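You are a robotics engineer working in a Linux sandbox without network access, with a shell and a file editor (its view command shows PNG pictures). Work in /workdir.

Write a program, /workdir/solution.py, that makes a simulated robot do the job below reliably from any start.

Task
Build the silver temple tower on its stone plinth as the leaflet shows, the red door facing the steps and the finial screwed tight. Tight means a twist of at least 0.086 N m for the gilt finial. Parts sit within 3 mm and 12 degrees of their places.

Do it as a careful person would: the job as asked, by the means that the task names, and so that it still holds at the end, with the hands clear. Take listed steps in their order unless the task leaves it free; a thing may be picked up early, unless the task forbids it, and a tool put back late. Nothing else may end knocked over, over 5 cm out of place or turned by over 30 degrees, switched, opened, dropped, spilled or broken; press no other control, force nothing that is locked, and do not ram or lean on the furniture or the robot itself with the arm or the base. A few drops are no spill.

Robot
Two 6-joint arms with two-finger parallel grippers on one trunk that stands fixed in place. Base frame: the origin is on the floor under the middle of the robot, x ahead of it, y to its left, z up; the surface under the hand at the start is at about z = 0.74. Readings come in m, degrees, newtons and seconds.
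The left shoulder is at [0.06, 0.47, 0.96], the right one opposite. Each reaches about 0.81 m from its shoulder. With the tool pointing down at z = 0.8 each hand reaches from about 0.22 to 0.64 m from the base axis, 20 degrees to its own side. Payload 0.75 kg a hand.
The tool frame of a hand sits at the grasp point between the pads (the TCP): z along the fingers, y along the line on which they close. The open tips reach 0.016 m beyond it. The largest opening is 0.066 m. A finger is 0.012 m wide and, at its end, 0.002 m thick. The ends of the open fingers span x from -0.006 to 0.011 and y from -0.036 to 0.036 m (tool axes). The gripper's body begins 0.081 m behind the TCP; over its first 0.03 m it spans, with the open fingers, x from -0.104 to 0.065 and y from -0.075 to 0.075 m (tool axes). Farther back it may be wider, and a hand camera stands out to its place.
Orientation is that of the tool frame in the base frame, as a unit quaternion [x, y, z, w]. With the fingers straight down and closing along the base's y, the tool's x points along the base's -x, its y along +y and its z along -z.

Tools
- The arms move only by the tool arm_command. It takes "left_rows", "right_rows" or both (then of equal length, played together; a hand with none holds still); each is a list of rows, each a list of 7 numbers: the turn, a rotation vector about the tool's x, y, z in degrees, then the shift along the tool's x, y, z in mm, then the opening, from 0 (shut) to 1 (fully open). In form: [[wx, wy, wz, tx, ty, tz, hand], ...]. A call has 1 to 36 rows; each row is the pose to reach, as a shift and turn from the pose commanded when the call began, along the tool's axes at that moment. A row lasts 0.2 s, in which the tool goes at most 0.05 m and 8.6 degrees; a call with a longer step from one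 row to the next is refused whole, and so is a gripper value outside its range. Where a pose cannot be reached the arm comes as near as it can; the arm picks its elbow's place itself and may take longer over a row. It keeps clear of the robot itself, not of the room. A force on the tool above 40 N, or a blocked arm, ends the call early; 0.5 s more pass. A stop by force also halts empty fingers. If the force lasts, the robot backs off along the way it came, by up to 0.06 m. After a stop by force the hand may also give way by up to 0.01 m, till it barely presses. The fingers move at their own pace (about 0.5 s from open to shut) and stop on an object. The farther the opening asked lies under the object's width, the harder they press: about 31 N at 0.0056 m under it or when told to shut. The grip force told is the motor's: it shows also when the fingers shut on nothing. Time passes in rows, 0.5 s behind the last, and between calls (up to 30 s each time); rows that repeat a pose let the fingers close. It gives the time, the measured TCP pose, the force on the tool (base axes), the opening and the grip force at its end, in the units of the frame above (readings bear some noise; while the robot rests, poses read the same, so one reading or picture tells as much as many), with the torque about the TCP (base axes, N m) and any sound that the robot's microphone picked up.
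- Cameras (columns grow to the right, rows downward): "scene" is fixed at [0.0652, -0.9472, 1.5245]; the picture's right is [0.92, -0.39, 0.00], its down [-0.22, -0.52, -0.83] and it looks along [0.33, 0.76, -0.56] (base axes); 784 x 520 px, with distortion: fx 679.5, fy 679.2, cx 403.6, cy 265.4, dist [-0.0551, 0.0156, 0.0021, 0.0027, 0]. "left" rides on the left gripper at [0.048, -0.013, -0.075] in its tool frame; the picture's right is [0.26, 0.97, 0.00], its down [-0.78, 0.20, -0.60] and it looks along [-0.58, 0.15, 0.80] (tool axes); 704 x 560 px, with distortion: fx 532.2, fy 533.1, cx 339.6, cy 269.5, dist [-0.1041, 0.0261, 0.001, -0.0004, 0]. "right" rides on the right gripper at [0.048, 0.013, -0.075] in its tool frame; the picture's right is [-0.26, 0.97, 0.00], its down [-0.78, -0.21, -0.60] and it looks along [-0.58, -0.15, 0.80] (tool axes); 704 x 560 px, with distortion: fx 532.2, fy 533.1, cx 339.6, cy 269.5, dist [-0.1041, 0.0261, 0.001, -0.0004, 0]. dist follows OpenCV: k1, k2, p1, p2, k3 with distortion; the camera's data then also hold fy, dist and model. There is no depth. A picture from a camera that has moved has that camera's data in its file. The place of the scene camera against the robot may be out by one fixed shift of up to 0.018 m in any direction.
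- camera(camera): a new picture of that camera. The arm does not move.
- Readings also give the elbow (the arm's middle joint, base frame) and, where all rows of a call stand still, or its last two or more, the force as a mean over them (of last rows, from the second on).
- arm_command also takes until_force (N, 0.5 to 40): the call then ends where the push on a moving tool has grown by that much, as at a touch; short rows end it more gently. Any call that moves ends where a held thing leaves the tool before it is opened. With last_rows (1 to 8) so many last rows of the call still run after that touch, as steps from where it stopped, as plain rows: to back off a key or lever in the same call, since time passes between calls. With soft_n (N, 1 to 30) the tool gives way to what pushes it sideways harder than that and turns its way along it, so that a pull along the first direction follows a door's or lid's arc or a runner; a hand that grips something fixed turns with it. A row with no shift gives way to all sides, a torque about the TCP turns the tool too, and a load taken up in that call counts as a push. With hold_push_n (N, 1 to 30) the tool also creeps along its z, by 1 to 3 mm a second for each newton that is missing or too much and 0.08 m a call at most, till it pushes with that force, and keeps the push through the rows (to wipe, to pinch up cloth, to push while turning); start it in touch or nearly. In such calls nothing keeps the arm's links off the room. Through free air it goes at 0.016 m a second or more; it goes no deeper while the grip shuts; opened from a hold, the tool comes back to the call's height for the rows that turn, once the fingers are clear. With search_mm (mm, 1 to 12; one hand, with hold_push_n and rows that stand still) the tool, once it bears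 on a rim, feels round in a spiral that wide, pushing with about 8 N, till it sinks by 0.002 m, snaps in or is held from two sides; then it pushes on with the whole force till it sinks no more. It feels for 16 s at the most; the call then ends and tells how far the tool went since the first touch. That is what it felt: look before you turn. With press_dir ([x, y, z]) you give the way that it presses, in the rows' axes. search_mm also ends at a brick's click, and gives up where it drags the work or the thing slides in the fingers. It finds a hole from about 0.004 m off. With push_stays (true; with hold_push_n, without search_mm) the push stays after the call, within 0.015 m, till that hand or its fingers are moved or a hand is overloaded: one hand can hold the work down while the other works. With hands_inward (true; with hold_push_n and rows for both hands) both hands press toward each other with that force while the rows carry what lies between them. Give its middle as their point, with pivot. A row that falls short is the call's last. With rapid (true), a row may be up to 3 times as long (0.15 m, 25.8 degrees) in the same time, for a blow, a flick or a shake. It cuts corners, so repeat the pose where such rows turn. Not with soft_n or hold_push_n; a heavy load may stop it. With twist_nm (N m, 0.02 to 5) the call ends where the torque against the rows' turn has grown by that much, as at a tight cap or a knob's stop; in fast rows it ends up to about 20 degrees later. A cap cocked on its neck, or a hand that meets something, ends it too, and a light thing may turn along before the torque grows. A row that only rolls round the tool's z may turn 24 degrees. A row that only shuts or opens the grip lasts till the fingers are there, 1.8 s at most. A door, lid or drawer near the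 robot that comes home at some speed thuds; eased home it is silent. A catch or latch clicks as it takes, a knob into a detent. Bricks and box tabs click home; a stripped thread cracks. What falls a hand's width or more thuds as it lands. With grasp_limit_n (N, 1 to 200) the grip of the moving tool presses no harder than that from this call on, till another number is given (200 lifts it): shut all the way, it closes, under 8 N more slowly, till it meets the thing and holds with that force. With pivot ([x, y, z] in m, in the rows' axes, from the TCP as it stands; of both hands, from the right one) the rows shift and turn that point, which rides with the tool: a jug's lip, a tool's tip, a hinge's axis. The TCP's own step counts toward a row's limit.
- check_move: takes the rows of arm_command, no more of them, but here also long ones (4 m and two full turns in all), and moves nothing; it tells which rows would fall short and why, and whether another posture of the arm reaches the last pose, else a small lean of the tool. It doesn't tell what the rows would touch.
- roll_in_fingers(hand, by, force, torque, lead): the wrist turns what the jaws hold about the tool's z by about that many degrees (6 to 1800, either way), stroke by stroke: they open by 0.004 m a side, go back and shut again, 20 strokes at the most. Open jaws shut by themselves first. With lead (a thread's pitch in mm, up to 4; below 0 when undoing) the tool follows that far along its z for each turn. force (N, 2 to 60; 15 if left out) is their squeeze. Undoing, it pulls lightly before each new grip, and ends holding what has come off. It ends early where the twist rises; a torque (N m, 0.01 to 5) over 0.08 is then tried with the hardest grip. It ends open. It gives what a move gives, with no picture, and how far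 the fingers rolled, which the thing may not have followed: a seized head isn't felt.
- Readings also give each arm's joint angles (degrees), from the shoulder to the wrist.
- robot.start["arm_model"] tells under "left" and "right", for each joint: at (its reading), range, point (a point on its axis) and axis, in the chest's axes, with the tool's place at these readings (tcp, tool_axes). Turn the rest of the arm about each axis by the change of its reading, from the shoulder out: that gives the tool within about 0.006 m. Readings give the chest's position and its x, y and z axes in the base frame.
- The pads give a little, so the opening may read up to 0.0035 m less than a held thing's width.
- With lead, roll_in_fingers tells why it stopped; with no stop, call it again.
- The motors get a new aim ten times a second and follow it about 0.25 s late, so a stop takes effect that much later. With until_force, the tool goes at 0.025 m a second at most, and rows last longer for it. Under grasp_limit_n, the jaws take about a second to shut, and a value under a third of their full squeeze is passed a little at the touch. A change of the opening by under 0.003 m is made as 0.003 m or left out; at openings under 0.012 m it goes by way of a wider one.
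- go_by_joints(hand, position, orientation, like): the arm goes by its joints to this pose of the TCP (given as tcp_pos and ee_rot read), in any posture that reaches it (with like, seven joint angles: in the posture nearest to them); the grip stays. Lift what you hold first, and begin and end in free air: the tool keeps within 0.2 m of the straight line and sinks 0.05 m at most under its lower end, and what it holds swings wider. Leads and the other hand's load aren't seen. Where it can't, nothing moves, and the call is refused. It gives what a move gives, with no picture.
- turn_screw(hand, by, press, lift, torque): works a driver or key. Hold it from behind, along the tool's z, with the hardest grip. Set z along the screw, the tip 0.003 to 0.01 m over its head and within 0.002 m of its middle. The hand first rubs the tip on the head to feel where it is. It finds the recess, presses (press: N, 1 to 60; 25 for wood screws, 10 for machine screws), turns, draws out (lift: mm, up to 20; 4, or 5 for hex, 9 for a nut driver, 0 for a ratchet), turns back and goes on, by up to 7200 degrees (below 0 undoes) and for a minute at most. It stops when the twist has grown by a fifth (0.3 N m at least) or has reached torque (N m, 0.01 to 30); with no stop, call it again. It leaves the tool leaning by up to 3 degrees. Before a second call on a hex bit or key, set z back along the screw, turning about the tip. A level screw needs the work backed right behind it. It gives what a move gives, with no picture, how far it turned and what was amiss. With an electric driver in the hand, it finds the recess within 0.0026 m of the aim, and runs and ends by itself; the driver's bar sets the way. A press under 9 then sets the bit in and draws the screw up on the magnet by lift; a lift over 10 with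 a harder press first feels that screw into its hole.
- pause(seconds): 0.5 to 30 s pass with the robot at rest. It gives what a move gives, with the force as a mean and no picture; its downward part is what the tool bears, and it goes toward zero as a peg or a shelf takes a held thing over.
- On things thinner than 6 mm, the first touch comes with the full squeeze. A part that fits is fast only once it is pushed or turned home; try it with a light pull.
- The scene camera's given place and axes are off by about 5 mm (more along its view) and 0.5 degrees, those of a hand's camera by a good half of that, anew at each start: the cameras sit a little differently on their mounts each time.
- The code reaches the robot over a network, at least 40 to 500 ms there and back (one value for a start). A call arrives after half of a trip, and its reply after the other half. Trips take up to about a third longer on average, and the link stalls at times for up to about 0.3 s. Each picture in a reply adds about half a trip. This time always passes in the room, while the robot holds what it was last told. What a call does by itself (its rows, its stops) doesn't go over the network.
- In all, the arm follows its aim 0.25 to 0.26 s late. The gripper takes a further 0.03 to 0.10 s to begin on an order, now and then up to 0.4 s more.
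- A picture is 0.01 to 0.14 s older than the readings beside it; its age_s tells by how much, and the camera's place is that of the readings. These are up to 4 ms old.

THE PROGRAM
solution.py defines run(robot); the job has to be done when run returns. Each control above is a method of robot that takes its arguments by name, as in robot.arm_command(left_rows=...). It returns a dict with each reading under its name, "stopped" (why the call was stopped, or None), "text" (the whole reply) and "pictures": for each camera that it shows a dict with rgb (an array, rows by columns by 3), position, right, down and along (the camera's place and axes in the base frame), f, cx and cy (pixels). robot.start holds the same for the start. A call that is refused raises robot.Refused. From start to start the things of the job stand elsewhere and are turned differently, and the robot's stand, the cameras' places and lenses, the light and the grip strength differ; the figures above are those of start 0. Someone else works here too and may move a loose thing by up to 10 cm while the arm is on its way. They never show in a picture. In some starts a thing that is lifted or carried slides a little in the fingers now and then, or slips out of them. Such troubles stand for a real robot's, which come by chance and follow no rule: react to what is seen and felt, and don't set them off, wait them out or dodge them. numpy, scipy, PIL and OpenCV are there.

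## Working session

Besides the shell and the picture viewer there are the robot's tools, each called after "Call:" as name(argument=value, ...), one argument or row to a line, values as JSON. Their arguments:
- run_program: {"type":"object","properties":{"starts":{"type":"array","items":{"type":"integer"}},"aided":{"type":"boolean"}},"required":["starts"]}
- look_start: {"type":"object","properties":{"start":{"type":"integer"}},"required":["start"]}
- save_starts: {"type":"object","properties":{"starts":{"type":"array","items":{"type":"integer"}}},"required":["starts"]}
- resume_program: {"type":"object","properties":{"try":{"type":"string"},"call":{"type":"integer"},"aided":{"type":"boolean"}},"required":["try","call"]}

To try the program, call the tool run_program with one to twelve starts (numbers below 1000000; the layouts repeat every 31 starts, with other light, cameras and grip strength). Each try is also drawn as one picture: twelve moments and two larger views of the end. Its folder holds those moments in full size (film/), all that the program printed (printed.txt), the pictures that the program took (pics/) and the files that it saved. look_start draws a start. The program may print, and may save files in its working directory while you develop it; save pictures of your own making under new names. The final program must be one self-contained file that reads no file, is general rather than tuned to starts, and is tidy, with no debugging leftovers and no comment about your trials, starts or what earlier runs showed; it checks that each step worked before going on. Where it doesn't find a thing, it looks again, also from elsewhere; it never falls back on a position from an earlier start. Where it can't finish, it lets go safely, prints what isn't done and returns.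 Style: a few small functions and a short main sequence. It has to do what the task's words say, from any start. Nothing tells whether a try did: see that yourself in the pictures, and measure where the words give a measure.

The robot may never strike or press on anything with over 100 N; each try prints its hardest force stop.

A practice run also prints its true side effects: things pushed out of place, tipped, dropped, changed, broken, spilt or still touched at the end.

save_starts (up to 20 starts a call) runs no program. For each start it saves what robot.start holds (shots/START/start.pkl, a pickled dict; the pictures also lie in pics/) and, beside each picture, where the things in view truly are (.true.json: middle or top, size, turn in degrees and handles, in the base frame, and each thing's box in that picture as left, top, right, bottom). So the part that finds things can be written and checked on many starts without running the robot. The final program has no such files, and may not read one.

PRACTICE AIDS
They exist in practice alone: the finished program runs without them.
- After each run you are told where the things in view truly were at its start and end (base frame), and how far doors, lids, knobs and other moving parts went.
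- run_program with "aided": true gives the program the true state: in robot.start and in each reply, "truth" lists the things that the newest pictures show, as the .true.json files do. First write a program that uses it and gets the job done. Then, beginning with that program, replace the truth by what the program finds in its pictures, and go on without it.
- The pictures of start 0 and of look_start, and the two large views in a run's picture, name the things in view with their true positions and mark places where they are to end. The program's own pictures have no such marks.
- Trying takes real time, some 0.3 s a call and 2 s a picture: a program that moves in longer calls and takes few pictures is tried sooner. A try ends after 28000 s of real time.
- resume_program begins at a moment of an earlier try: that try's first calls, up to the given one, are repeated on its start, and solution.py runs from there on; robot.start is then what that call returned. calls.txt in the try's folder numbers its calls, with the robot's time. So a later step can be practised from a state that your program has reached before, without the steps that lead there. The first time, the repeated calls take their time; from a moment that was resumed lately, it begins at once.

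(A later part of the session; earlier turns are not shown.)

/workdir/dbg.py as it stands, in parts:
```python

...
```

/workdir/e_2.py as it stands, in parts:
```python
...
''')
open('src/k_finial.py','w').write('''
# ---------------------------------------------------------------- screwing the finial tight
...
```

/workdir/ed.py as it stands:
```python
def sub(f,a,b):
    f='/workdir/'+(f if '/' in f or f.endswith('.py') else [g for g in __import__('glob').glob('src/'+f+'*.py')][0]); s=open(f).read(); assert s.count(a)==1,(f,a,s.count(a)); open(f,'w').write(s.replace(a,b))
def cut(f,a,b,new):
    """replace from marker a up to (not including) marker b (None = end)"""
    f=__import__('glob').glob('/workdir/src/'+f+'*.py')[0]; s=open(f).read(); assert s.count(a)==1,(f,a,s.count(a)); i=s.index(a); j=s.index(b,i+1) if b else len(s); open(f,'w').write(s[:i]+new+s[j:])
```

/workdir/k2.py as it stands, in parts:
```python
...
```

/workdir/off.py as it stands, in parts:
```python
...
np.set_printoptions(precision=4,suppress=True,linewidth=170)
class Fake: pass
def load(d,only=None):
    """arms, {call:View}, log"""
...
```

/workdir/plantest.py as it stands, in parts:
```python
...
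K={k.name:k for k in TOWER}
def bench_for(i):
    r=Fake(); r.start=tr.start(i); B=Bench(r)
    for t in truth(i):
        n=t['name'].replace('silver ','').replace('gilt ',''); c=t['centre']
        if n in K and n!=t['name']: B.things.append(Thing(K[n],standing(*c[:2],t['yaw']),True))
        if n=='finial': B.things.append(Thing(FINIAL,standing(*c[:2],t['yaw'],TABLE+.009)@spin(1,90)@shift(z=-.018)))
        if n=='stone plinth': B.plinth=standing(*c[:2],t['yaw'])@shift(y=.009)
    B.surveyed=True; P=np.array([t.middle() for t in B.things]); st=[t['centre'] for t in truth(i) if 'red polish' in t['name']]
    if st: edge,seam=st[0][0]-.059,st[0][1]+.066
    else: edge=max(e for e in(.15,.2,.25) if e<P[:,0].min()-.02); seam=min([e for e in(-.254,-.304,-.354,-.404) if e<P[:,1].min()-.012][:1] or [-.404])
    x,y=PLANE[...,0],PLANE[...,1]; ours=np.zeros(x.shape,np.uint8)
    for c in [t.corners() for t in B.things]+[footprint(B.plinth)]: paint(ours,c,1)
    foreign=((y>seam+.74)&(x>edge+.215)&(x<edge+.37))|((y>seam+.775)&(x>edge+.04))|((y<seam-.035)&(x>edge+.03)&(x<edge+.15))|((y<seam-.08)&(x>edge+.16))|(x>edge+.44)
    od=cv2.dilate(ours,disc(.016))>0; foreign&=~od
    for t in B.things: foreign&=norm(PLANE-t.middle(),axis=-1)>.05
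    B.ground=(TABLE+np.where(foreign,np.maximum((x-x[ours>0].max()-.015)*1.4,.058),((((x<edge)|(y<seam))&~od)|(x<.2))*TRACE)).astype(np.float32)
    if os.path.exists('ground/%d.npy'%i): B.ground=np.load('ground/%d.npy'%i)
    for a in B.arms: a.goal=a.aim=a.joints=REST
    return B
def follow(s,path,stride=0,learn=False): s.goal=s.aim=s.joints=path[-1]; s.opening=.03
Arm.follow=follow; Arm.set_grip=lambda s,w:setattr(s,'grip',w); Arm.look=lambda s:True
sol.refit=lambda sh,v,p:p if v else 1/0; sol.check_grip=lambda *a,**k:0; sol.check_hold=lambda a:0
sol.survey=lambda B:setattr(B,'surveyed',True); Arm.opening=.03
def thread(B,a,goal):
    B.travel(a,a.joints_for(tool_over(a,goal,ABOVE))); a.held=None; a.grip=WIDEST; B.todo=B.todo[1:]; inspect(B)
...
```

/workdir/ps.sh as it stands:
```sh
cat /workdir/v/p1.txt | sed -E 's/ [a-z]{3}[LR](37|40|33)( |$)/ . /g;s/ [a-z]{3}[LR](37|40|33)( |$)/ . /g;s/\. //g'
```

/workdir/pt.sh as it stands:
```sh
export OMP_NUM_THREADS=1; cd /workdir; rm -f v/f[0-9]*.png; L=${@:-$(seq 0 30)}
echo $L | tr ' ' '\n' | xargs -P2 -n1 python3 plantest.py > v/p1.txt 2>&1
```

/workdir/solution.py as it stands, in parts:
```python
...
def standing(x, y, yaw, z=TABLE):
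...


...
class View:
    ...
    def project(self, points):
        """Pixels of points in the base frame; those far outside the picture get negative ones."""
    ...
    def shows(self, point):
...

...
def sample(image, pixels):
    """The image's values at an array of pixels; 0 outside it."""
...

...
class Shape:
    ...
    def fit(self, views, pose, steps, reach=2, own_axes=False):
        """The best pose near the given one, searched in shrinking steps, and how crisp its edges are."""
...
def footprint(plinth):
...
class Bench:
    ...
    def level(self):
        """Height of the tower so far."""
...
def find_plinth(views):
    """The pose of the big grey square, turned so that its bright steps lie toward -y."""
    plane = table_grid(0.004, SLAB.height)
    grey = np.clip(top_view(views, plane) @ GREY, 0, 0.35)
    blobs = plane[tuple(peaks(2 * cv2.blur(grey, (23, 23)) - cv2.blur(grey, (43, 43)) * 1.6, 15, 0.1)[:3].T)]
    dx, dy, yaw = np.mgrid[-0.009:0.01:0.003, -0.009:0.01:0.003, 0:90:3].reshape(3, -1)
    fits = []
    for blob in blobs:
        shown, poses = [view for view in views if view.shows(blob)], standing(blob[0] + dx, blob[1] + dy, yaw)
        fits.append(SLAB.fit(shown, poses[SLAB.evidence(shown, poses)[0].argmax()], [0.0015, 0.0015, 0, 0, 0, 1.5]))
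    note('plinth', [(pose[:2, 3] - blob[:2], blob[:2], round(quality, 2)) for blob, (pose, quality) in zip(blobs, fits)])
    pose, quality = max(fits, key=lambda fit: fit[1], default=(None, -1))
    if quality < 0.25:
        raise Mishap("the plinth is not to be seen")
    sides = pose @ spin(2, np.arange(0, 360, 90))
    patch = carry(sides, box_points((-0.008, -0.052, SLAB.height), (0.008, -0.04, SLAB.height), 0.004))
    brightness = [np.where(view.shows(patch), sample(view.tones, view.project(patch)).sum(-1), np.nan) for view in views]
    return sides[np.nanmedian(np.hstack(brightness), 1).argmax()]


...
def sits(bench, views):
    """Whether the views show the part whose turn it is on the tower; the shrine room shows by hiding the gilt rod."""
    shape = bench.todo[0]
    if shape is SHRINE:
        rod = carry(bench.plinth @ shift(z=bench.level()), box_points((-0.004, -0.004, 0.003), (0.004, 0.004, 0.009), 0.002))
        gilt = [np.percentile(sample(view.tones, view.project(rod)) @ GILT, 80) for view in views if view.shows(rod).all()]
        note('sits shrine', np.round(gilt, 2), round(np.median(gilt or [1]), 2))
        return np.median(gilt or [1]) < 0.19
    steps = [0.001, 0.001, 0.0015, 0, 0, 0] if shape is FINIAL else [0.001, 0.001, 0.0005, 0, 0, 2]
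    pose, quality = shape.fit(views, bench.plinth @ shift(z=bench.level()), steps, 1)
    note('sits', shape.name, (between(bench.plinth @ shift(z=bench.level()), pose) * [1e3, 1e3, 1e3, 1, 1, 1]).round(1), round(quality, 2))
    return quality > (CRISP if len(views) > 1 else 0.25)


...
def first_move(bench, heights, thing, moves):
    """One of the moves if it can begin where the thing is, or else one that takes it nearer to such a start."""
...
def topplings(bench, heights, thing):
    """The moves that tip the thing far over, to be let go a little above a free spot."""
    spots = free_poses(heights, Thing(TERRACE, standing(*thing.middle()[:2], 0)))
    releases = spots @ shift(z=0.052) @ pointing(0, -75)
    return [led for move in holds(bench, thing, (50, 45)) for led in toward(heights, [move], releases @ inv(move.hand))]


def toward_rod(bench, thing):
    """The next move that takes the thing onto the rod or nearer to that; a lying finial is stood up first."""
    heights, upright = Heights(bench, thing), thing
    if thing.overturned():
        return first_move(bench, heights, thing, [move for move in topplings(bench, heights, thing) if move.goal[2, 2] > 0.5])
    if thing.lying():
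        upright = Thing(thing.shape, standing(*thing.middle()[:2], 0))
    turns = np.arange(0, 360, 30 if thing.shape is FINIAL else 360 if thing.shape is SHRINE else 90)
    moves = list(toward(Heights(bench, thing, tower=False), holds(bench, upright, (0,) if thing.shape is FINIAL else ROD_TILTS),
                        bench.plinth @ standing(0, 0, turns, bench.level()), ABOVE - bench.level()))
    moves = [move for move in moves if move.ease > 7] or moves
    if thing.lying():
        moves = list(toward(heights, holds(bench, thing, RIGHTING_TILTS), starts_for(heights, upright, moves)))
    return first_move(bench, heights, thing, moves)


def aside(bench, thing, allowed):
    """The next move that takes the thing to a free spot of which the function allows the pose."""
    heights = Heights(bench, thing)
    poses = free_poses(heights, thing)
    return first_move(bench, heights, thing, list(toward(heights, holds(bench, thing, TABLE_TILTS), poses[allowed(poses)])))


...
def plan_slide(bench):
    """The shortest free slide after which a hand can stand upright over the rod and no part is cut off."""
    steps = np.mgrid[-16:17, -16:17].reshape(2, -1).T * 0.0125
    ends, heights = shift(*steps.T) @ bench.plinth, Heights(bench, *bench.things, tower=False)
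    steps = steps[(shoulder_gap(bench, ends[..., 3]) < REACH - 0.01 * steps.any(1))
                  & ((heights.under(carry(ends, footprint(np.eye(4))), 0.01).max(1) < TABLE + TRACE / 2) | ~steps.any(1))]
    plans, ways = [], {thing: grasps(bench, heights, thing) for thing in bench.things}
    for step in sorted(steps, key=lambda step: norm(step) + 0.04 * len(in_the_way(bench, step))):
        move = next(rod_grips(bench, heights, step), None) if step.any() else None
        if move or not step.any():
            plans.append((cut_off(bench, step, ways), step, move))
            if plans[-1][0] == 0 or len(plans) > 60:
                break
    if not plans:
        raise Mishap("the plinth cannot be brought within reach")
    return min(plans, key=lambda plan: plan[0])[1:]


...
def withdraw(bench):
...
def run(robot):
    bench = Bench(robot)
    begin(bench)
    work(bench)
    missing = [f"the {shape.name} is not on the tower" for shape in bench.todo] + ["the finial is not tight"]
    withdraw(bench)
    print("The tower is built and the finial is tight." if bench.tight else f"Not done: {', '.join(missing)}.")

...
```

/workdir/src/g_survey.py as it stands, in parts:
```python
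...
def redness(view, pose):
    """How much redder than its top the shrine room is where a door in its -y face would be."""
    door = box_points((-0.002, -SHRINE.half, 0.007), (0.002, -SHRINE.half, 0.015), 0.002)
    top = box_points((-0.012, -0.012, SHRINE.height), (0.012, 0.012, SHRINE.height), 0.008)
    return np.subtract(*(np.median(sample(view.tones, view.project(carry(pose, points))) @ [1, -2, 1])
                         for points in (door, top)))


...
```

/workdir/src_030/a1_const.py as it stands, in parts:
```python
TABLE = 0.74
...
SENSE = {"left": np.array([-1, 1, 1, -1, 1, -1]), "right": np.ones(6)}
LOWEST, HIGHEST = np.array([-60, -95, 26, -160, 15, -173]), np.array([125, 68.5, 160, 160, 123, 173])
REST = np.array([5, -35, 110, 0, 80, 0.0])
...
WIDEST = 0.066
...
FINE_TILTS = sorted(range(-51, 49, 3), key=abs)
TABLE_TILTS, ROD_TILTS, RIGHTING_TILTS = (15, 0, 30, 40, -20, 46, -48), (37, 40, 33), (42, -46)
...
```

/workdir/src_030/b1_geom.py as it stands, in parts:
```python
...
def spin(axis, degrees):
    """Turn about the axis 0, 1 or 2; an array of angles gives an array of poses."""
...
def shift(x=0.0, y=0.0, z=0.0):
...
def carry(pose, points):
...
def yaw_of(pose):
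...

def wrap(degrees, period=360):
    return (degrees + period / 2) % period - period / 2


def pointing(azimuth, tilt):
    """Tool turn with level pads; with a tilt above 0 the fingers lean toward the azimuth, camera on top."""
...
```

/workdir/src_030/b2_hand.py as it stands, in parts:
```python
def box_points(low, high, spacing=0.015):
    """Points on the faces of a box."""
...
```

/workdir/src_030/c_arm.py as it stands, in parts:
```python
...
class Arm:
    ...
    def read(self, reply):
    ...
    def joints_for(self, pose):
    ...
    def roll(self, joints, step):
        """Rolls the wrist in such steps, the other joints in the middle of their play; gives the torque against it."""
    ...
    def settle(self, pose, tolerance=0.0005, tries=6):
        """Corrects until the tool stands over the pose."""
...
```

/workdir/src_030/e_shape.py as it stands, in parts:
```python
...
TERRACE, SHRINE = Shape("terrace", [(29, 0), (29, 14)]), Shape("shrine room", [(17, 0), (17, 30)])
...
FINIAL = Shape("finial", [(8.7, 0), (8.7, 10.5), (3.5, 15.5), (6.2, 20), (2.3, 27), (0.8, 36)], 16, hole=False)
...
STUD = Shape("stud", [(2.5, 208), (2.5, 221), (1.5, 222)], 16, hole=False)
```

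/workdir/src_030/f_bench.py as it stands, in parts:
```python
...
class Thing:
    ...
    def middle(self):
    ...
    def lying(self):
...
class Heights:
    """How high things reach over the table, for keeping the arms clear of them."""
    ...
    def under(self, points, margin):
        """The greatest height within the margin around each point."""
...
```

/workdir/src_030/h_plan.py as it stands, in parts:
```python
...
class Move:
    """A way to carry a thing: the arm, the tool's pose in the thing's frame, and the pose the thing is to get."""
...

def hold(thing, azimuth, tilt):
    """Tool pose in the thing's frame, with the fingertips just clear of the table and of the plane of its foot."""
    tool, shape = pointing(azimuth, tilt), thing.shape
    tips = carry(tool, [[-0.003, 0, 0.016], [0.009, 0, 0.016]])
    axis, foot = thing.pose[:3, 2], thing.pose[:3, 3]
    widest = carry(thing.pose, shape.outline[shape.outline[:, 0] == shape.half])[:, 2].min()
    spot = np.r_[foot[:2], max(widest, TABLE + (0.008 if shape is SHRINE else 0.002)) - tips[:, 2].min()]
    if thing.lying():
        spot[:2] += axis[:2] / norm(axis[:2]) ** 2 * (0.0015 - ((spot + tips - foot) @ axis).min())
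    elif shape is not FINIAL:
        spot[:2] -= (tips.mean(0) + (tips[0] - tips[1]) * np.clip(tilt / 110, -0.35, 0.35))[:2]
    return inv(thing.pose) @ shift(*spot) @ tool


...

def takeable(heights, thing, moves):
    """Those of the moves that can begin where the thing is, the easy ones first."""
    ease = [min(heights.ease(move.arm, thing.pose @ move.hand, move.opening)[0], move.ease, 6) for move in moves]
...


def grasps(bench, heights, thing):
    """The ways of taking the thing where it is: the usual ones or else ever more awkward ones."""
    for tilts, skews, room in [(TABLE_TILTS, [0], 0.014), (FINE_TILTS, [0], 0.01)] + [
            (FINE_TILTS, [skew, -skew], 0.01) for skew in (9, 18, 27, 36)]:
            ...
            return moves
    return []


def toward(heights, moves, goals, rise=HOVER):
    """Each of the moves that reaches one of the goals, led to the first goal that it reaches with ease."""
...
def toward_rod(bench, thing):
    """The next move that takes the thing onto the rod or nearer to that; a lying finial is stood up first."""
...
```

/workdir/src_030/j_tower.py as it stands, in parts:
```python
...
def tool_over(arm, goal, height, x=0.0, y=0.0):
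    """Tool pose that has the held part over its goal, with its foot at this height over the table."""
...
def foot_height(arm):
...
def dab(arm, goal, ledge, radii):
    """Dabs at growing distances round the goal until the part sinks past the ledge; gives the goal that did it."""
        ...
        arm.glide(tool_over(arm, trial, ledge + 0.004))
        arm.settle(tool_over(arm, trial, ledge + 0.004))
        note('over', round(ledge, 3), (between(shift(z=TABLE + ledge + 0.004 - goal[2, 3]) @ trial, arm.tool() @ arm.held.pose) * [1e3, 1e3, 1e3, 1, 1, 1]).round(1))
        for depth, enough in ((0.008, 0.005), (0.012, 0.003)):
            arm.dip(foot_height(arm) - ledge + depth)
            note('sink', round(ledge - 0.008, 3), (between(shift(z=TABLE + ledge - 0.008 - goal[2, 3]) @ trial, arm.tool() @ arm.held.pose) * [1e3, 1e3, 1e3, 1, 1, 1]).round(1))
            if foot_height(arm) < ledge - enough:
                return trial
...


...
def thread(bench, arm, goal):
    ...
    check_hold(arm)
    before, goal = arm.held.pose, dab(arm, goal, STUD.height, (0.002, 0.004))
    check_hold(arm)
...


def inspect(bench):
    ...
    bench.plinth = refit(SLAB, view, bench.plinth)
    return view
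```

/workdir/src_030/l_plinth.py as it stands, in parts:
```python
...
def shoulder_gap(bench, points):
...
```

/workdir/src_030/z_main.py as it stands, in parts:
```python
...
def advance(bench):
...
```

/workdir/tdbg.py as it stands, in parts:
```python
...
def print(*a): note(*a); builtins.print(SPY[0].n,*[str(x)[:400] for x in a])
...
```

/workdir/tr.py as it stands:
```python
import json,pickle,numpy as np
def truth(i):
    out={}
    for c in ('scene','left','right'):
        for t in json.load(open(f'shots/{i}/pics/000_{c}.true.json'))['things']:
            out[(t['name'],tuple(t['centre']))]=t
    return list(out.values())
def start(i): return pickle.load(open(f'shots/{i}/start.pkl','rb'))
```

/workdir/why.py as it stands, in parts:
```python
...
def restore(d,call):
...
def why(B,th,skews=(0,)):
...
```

```bash
cd /workdir && python3 - <<'EOF'
from ed import *
sub('a1','np.array([125, 68.5, 160, 160, 123, 173])','np.array([125, 69.5, 160, 160, 123, 173])')
cut('h_plan','def hold(thing','def takeable','''def hold(thing, azimuth, tilt, short=0.0):
    """Tool pose in the thing's frame, with the fingertips just clear of the table and of the plane of its foot.

    A short hold takes a standing thing only by the part that is nearest to the hand.
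    """
    tool, shape = pointing(azimuth, tilt), thing.shape
    tips = carry(tool, [[-0.003, 0, 0.016], [0.009, 0, 0.016]])
    axis, foot = thing.pose[:3, 2], thing.pose[:3, 3]
    widest = carry(thing.pose, shape.outline[shape.outline[:, 0] == shape.half])[:, 2].min()
    spot = np.r_[foot[:2], max(widest, TABLE + (0.008 if shape is SHRINE else 0.002)) - tips[:, 2].min()]
    if thing.lying():
        spot[:2] += axis[:2] / norm(axis[:2]) ** 2 * (0.0015 - ((spot + tips - foot) @ axis).min())
    elif shape is FINIAL:
        spot[:2] -= tool[:2, 2] * short * 0.02
    else:
        spot[:2] -= (tips.mean(0) + (tips[0] - tips[1]) * np.clip(tilt / 110, -0.35, 0.35))[:2]
        spot[:2] -= tool[:2, 2] * short * shape.half
    return inv(thing.pose) @ shift(*spot) @ tool


def holds(bench, thing, tilts, skews=(0,), room=0.014, short=0.0):
    """The ways of holding the thing, with so much room between the open pads, as moves without a goal."""
    if thing.lying():
        azimuths = yaw_of(thing.pose @ spin(1, -90)) + np.array([0, 180])
    else:
        azimuths = yaw_of(thing.pose) + np.arange(0, 360, 30 if thing.shape.round else 90)
    widths = [2 * thing.shape.half * abs(spin(2, skew)[0, :2]).sum() for skew in skews]
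    return [Move(arm, hold(thing, azimuth + skew, tilt, short), min(width + room, WIDEST), skew != 0 or short > 0)
            for skew, width in zip(skews, widths) if width < WIDEST - 0.007
            for tilt in tilts for azimuth in azimuths for arm in bench.arms]


''')
cut('h_plan','''    for tilts, skews, room in [(TABLE''','''    return []


def toward''','''    awkward = [(FINE_TILTS, {skew, -skew}, 0.01, short) for short in (0, 0.45) for skew in (0, 9, 18, 27, 36)]
    for manner in [(TABLE_TILTS,), *awkward]:
        if moves := takeable(heights, thing, holds(bench, thing, *manner)):
            return moves
''')
sub('j_tower','''        for depth, enough in ((0.008, 0.005), (0.012, 0.003)):''','''        for depth in (0.008, 0.012):''')
sub('j_tower','if foot_height(arm) < ledge - enough:','if foot_height(arm) < ledge - 0.005:')
sub('j_tower','arm.settle(tool_over(arm, trial, ledge + 0.004))','arm.settle(tool_over(arm, trial, ledge + 0.004), tries=10)')
sub('j_tower','dab(arm, goal, STUD.height, (0.002, 0.004))','dab(arm, goal, STUD.height, (0.0014, 0.0024, 0.003))')
EOF
python3 - <<'EOF'
import sys; sys.argv=['x']
exec(open('/workdir/why.py').read().split("if __name__")[0])
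for d,c,n in(('runs/030_start169',1338,'finial'),('runs/030_start224',414,'medium')):
    B=restore(d,c); th=[t for t in B.things if t.shape.name.startswith(n)][0]; H=Heights(B,th)
    t=time.time(); g=grasps(B,H,th); print(len(g),time.time()-t)
    try:
        m=toward_rod(B,th); T=th.pose@m.hand; print(m.arm.side,m.askew,np.degrees(np.arcsin(T[2,0])).round(),m.arm.joints_for(T).round(),m.goal[:3,3],m.hand[:3,3])
    except Mishap as e: print(e)
EOF
```

```text
0 15.592495203018188
the finial cannot be taken where it is
1 0.9906201362609863
left True -51.0 [ 45.  69.  47. -48.  20.  53.] [0.495 0.055 0.74 ] [0.0012 0.0078 0.0191]
```

```bash
cd /workdir && cat > mc.py <<'EOF'
"""mc.py layouts: how often a part displaced by up to 10 cm cannot be taken"""
import sys; args=sys.argv[1:]; sys.argv=sys.argv[:1]
exec(open('/workdir/plantest.py').read())
sol.note=lambda *a:0
def free(B,th):
    H=Heights(B,th); P=carry(th.pose,box_points((-th.shape.half,-th.shape.half,0),(th.shape.half,th.shape.half,th.shape.height),.005))
    return H.under(P,.002).max()<TABLE+.002 and th.middle()[0]>.2
for i in map(int,args):
    B=bench_for(i); rng=np.random.default_rng(i); n=0; last=None; bad=[]
    try:
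      while B.todo:
        if B.placed and len(B.todo)!=last:
            last=len(B.todo); th=min([t for t in B.things if t.shape is B.todo[0]],key=lambda t:norm(t.middle()-B.plinth[:3,3])); p0=th.pose
            for k in range(4):
                for _ in range(50):
                    r,a=rng.uniform(.04,.1),rng.uniform(0,6.3); m=Thing(th.shape,p0).middle(); th.pose=shift(m[0]+r*np.cos(a),m[1]+r*np.sin(a))@spin(2,rng.uniform(-30,30))@shift(-m[0],-m[1])@p0
                    if free(B,th): break
                else: continue
                n+=1; H=Heights(B,th)
                if not grasps(B,H,th):
                    m=th.middle(); rel=(inv(B.plinth)@np.r_[m,1])[:2]; bad.append((th.shape.name,th.pose.copy(),i))
                    print(i,th.shape.name,m[:2].round(3),'shoulder %.3f'%shoulder_gap(B,m),'plinth',abs(rel).round(3),'near',round(min([norm(t.middle()-m) for t in B.things if t is not th] or [1]),3),flush=True)
            th.pose=p0
        advance(B)
    except Mishap as e: print(i,'FAIL',e)
    print('LAYOUT',i,n,len(bad),flush=True)
EOF
pkill -f k2.py; cat v/k2a.txt | awk '{print $1,$9,$13,$15}' | tr '\n' ';' | cut -c600-; export OMP_NUM_THREADS=1; seq 0 2 30 | timeout 560 xargs -P2 -n2 python3 mc.py > v/mc.txt 2>&1; grep -v LAYOUT v/mc.txt; grep LAYOUT v/mc.txt | awk '{n+=$3;b+=$4;k++} END{print k,n,b}'
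```

```text
4 0 3.0 ;
2 narrowest roof [0.256 0.026] shoulder 0.486 plinth [0.035 0.09 ] near 0.107
8 spacer [ 0.677 -0.043] shoulder 0.750 plinth [0.293 0.104] near 0.129
14 narrowest roof [0.282 0.037] shoulder 0.486 plinth [0.086 0.019] near 0.189
16 widest roof [0.617 0.14 ] shoulder 0.647 plinth [0.087 0.111] near 0.101
30 terrace [ 0.631 -0.004] shoulder 0.737 plinth [0.092 0.235] near 0.082
30 spacer [0.694 0.048] shoulder 0.762 plinth [0.043 0.3  ] near 0.202
16 832 6
```

```bash
cd /workdir && cat build.sh lint.py && cat > src/a1_const.py <<'EOF'
UP = np.array([0, 0, 1.0])

# The arms.
UPPER_ARM, FOREARM, HAND = 0.30594, 0.3, 0.2
CRANK = 11.31  # angle by which the upper arm is offset from its joint's reading
SENSE = {"left": np.array([-1, 1, 1, -1, 1, -1]), "right": np.ones(6)}
LOWEST, HIGHEST = np.array([-60, -95, 26, -160, 15, -173]), np.array([125, 69.5, 160, 160, 123, 173])
SLACK = np.array([0.03, 0.08, 0.06, 0.12, 0.1, 0.2])  # joint steps too small to ask for
WIDEST = 0.066  # the gripper's full opening
REACH = 0.53  # how far from its shoulder a hand can stand upright over the rod
REST = np.array([5, -35, 110, 0, 80, 0.0])
SURVEY = np.array([[30, 3, 81, 5, 73, 153], [66, 16, 69, -1, 69, 136], [-9, -5, 103, 53, 82, 76],
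                   [53, 14, 79, 5, 113, 32], [30, 23, 64, 29, 111, 7], [60, 7, 76, -30, 102, -98],
                   [25, 2, 86, -27, 77, -99], [51, 17, 85, -47, 63, -119], [63, -2, 97, -33, 42, -144.0]])
# How far out the readings may be: six joints, the shoulder's shift and lean, the camera's shift and turn.
DOUBT = np.r_[1, 1, 1, 3, 1.5, 3, [0.004] * 3, 0.4, 0.4, 0.002, 0.002, 0.004, [0.25] * 3]

# The table, its map, and the plate of the robot's stand that overhangs it.
TABLE = 0.74
CELL = 0.002
TRACE = 0.0005  # map height of places that the hands may pass but where nothing may be put
STAND_FRONT, STAND_BOTTOM, STAND_TOP = 0.176, 0.775, 0.833

# Seeing: the width of the parts' holes, grades of an outline's fit, and colours as weights of red, green and blue.
HOLE = 0.007
FAINT, CRISP = 0.1, 0.38
GILT, GREY, RED = np.float32([[0, 1, -1], [-1, 0, 1], [1, -2, 1]])

# Carrying: heights over the table, and tilts of the hand; on the rod it leans so that the rod passes it.
HOVER, ABOVE = 0.06, 0.24
TABLE_TILTS, ROD_TILTS, RIGHTING_TILTS = (15, 0, 30, 40, -20, 46, -48), (37, 40, 33), (42, -46)
FINE_TILTS = sorted(range(-51, 49, 3), key=abs)

# Screwing: one stroke of the wrist, the hand's height and opening, and twists in N m.
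STROKE, GRIP_HEIGHT, AJAR = 336, 0.2305, 0.038
BEARING, TIGHT = 0.04, 0.086

EOF
sed -i 's/@ \[1, -2, 1\])/@ RED)/' src/g_survey.py; ./build.sh; awk 'length>120{print FILENAME": "FNR": "length}' solution.py
```

```text
#!/bin/bash
# no args: final build (debug lines with note( are stripped); with args: debug build
cd /workdir; export LC_ALL=C
if [ -z "$1" ]; then cat src/*.py | grep -v '^ *note(' > solution.py; else cat src/*.py dbg.py "$@" > solution.py; fi
python3 lint.py solution.py && wc -l solution.py
import sys,dis,builtins,types
src=open(sys.argv[1]).read(); code=compile(src,sys.argv[1],'exec'); g={'__name__':'x'}; sys.modules['x']=types.ModuleType('x'); exec(code,g)
used=set()
def walk(c):
    for i in dis.get_instructions(c):
        if i.opname in('LOAD_GLOBAL','LOAD_NAME'):
            used.add(i.argval)
            if i.opname=='LOAD_GLOBAL' and i.argval not in g and not hasattr(builtins,i.argval): print('UNDEFINED',i.argval,'in',c.co_name,i.positions.lineno)
    for k in c.co_consts:
        if isinstance(k,types.CodeType): walk(k)
walk(code)
if len(sys.argv)>2: print('unused',[k for k in g if k not in used and not k.startswith('__')])
1469 solution.py
solution.py: 720: 121
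solution.py: 850: 125
solution.py: 851: 123
solution.py: 1046: 126
solution.py: 1050: 128
solution.py: 1062: 124
solution.py: 1322: 122
```

```bash
cd /workdir && python3 - <<'EOF'
from ed import *
sub('g_survey','''    brightness = [np.where(view.shows(patch), sample(view.tones, view.project(patch)).sum(-1), np.nan) for view in views]
''','''    brightness = [np.where(view.shows(patch), sample(view.tones, view.project(patch)).sum(-1), np.nan)
                  for view in views]
''')
sub('g_survey','''        rod = carry(bench.plinth @ shift(z=bench.level()), box_points((-0.004, -0.004, 0.003), (0.004, 0.004, 0.009), 0.002))
        gilt = [np.percentile(sample(view.tones, view.project(rod)) @ GILT, 80) for view in views if view.shows(rod).all()]
''','''        rod = carry(place, box_points((-0.004, -0.004, 0.003), (0.004, 0.004, 0.009), 0.002))
        gilt = [np.percentile(sample(view.tones, view.project(rod)) @ GILT, 80)
                for view in views if view.shows(rod).all()]
''')
sub('g_survey','''    shape = bench.todo[0]
    if shape is SHRINE:''','''    shape, place = bench.todo[0], bench.plinth @ shift(z=bench.level())
    if shape is SHRINE:''')
sub('g_survey','pose, quality = shape.fit(views, bench.plinth @ shift(z=bench.level()), steps, 1)','pose, quality = shape.fit(views, place, steps, 1)')
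sub('h_plan','''    return [led for move in holds(bench, thing, (50, 45)) for led in toward(heights, [move], releases @ inv(move.hand))]
''','''    moves = [led for move in holds(bench, thing, (50, 45))
             for led in toward(heights, [move], releases @ inv(move.hand))]
    return [move for move in moves if move.goal[2, 2] > 0.5]
''')
sub('h_plan','''"""The moves that tip the thing far over, to be let go a little above a free spot."""''','''"""The moves that tip an overturned thing most of the way back, to be let go a little above a free spot."""''')
sub('h_plan','''        return first_move(bench, heights, thing, [move for move in topplings(bench, heights, thing) if move.goal[2, 2] > 0.5])
''','''        return first_move(bench, heights, thing, topplings(bench, heights, thing))
''')
sub('h_plan','''    moves = list(toward(Heights(bench, thing, tower=False), holds(bench, upright, (0,) if thing.shape is FINIAL else ROD_TILTS),
                        bench.plinth @ standing(0, 0, turns, bench.level()), ABOVE - bench.level()))
''','''    goals = bench.plinth @ standing(0, 0, turns, bench.level())
    moves = holds(bench, upright, (0,) if thing.shape is FINIAL else ROD_TILTS)
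    moves = list(toward(Heights(bench, thing, tower=False), moves, goals, ABOVE - bench.level()))
''')
sub('h_plan','''    return first_move(bench, heights, thing, list(toward(heights, holds(bench, thing, TABLE_TILTS), poses[allowed(poses)])))
''','''    moves = list(toward(heights, holds(bench, thing, TABLE_TILTS), poses[allowed(poses)]))
    return first_move(bench, heights, thing, moves)
''')
sub('l_plinth','''    steps = steps[(shoulder_gap(bench, ends[..., 3]) < REACH - 0.01 * steps.any(1))
                  & ((heights.under(carry(ends, footprint(np.eye(4))), 0.01).max(1) < TABLE + TRACE / 2) | ~steps.any(1))]
''','''    near = shoulder_gap(bench, ends[..., 3]) < REACH - 0.01 * steps.any(1)
    free = heights.under(carry(ends, footprint(np.eye(4))), 0.01).max(1) < TABLE + TRACE / 2
    steps = steps[near & (free | ~steps.any(1))]
''')
sub('j_tower','''    return view

''','''    return view
''') if open('src/j_tower.py').read().endswith('return view\n\n') else 0
sub('z_main','''    missing = [f"the {shape.name} is not on the tower" for shape in bench.todo] + ["the finial is not tight"]
    withdraw(bench)
    print("The tower is built and the finial is tight." if bench.tight else f"Not done: {', '.join(missing)}.")''','''    undone = [f"the {shape.name} is not on the tower" for shape in bench.todo] + ["the finial is not tight"]
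    withdraw(bench)
    print("The tower is built and the finial is tight." if bench.tight else f"Not done: {', '.join(undone)}.")''')
EOF
./build.sh; awk 'length>120{print FILENAME": "FNR": "length}' solution.py; python3 lint.py solution.py x; grep -n -B3 -A2 "^# ------" solution.py | grep -v "# ---" | awk -F'[-:]' '{print}' | head -0; cat > k5.py <<'EOF'
import re
s=open('/workdir/solution.py').read()
for m in re.finditer(r'(\n+)# -{20,} (.*)(\n+)',s): print(len(m[1]),len(m[3]),m[2])
print(re.findall(r'\n{4,}.{20}',s))
EOF
python3 k5.py; bash pt.sh; bash ps.sh | cut -c1-150
```

```text
1475 solution.py
unused ['wrap', 'run']
3 2 poses and kinematics
3 2 arms and cameras
3 2 calibration on the parts' holes
3 2 shapes and their edges in pictures
3 2 the bench and ways across it
3 2 finding the things
3 2 planning how to carry things
3 2 picking up and setting down
3 2 threading parts onto the rod
3 2 screwing the finial tight
2 2 bringing the plinth within reach
3 2 the job
[]
0 11s relays 3 [[-0.04  0.04] r 0] spaL15* finR15* finR42* finL0
1 11s relays 2 [[-0.02  0.05] r 0] spaL15* finL42* finL0
2 11s relays 3 [[0.01 0.02] l 0] shrL15* finR15* finR42* finL0
3 13s relays 6 [[-0.06 -0.02] r 1] medR15* [[-0.06 -0.02] r 0] shrL15* medR15* spaL15* finL15* finL42* finR0
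5 9s relays 2 [[-0.1   0.02] l 0] shrL46* finR42* finL0
4 14s relays 7 [[-0.08 -0.06] r 0] widL15* spaL15* medL15* spaL15* spaL15* croR15* finL42* finR0
6 14s relays 5 [[0  0.04] l 1] spaL15* [[0  0.04] l 0] shrL-20* widL15* spaL15* finL-46* finL0
7 20s relays 10 [[-0.05 -0.02] r 1] widR15* [[-0.05 -0.02] r 0] terL15* shrL15* widL15* spaL15* medL-51s* spaL15* narL15* croL15* finL42* finR0
8 10s relays 3 shrL40* widR15* finL42* finR0
10 12s relays 2 [[-0.02  0.02] l 0] finR-33s* finR42* finR0
9 17s relays 6 widR15* spaL15* medL15* narR15* finL-18s* finR42* finL0
12 15s relays 7 [[-0.08  0.01] l 0] terR15* shrL15* spaL0* widR15* narL0* croR15* finL42* finL0
11 18s relays 7 [[-0.1   0.12] l 3] shrL15* [[-0.1   0.12] l 2] widL15* [[-0.1   0.12] l 1] narL15* [[-0.1   0.12] l 0] terR15* shrL15* finL15* finL42
13 14s relays 7 [[-0.01  0.04] l 0] terR15* widR15* medL15* narR15* spaR15* croR40* finL42* finL0
14 17s relays 5 [[-0.05  0.05] l 1] medL15* [[-0.05  0.05] l 0] shrL15* spaL36s* narL0* finL42* finL0
15 12s relays 3 [[-0.02  0.01] l 1] spaL15* [[-0.02  0.01] l 0] spaL0* finL-46* finL0
16 17s relays 8 [[-0.08  0.12] l 1] narL15* [[-0.08  0.12] l 0] terR15* shrR15* medR15* spaR-20* narR15* spaR15* finL42* finL0
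17 15s relays 6 shrL15* widL15* spaL15* spaR36s* spaL15* finL42* finR0
18 17s relays 7 [[-0.05 -0.02] l 1] spaR15* [[-0.05 -0.02] l 0] shrL15* widR-3* spaL0* narL15* finL15* finL42* finR0
19 13s relays 5 [[-0.02 -0.04] l 1] narR15* [[-0.02 -0.04] l 0] shrL15* narR15* finL15* finL42* finR0
20 12s relays 6 [[0  0.02] l 0] terR15* narR15* narR15* croR15* finL30* finL42* finL0
21 19s relays 4 [[-0.06 -0.09] l 1] narR15* [[-0.06 -0.09] l 0] spaL0* narL-51s* finL-46* finR0
22 17s relays 6 [[-0.05  0.01] l 0] shrR15* spaL15* spaL-20* narR-51s* finR15* finR42* finL0
23 14s relays 3 [[-0.01 -0.02] r 0] spaR-51s* finR15* finR42* finR0
24 19s relays 7 [[0.04 0.04] l 1] narR-20* [[0.04 0.04] l 0] shrL15* widR-18* spaR30* medL-20* spaL15* finL42* finL0
25 17s relays 10 [[-0.04  0.11] l 1] widL15* [[-0.04  0.11] l 0] terR15* shrL15* widR15* spaR30* narR15* spaR15* croR15* finL15* finL-46* finL0
26 15s relays 7 [[-0.02  0.11] l 0] terR15* shrR15* widR15* narR15* narR15* croR-51s* finL42* finL0
27 17s relays 11 [[-0.16 -0.09] r 1] widR15* [[-0.16 -0.09] r 0] shrL15* widL15* spaR15* medL15* spaL15* narL15* spaL15* narL15* finR30* finR42* finR0
28 8s relays 2 [[-0.01  0.01] l 0] shrL15* finR42* finL0
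29 12s relays 3 [[-0.04  0.09] r 1] medL15* [[-0.04  0.09] r 0] shrL15* finR42* finL0
30 14s relays 4 [[-0.1   0.01] l 2] widL15* [[-0.1   0.01] l 1] narL15* [[-0.1   0.01] l 0] finR15* finL42* finL0
```

```bash
cd /workdir && python3 - <<'EOF'
from ed import *
sub('b1','''def wrap(degrees, period=360):
    return (degrees + period / 2) % period - period / 2


''','')
s=open('src/k_finial.py').read(); open('src/k_finial.py','w').write(s.rstrip('\n')+'\n\n')
sub('off.py','class Fake: pass','class Fake: pass\nwrap=lambda d,p=360:(d+p/2)%p-p/2')
sub('plantest.py','''    for a in B.arms: a.goal=a.aim=a.joints=REST
''','''    for a in B.arms: a.goal=a.aim=a.joints=REST
    if seed:
        rng=np.random.default_rng(seed*100+i); S=shift(*rng.normal(size=2)*.004)
        for a in B.arms: a.fault[:11]=rng.normal(size=11)*[.9,.35,.35,2.6,1.4,2.3,.0013,.0016,.001,.17,.29]
        for t in B.things: t.pose=S@t.pose
        B.plinth=S@B.plinth; B.ground=np.roll(B.ground,(round(S[0,3]/CELL),round(S[1,3]/CELL)),(0,1))
''')
sub('plantest.py','def bench_for(i):\n','def bench_for(i):\n    seed,i=divmod(i,100)\n')
EOF
./build.sh; python3 k5.py | tail -4; timeout 570 bash pt.sh $(for s in 1 2 3 4 5 6; do for l in 5 7 8 9 10 21 22 23 26; do echo $((s*100+l)); done; done); grep -c . v/p1.txt; grep -B1 FAIL v/p1.txt | sed -E 's/ [a-z]{3}[LR](37|40|33)( |$)/ . /g;s/ [a-z]{3}[LR](37|40|33)( |$)/ . /g;s/\. //g' | cut -c1-220
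```

```text
1472 solution.py
3 2 screwing the finial tight
3 2 bringing the plinth within reach
3 2 the job
[]
54
```

```bash
cd /workdir && ./build.sh tdbg.py && rm -rf src_031 && cp -r src src_031
```

```text
UNDEFINED resumed in run 1533
1536 solution.py
```

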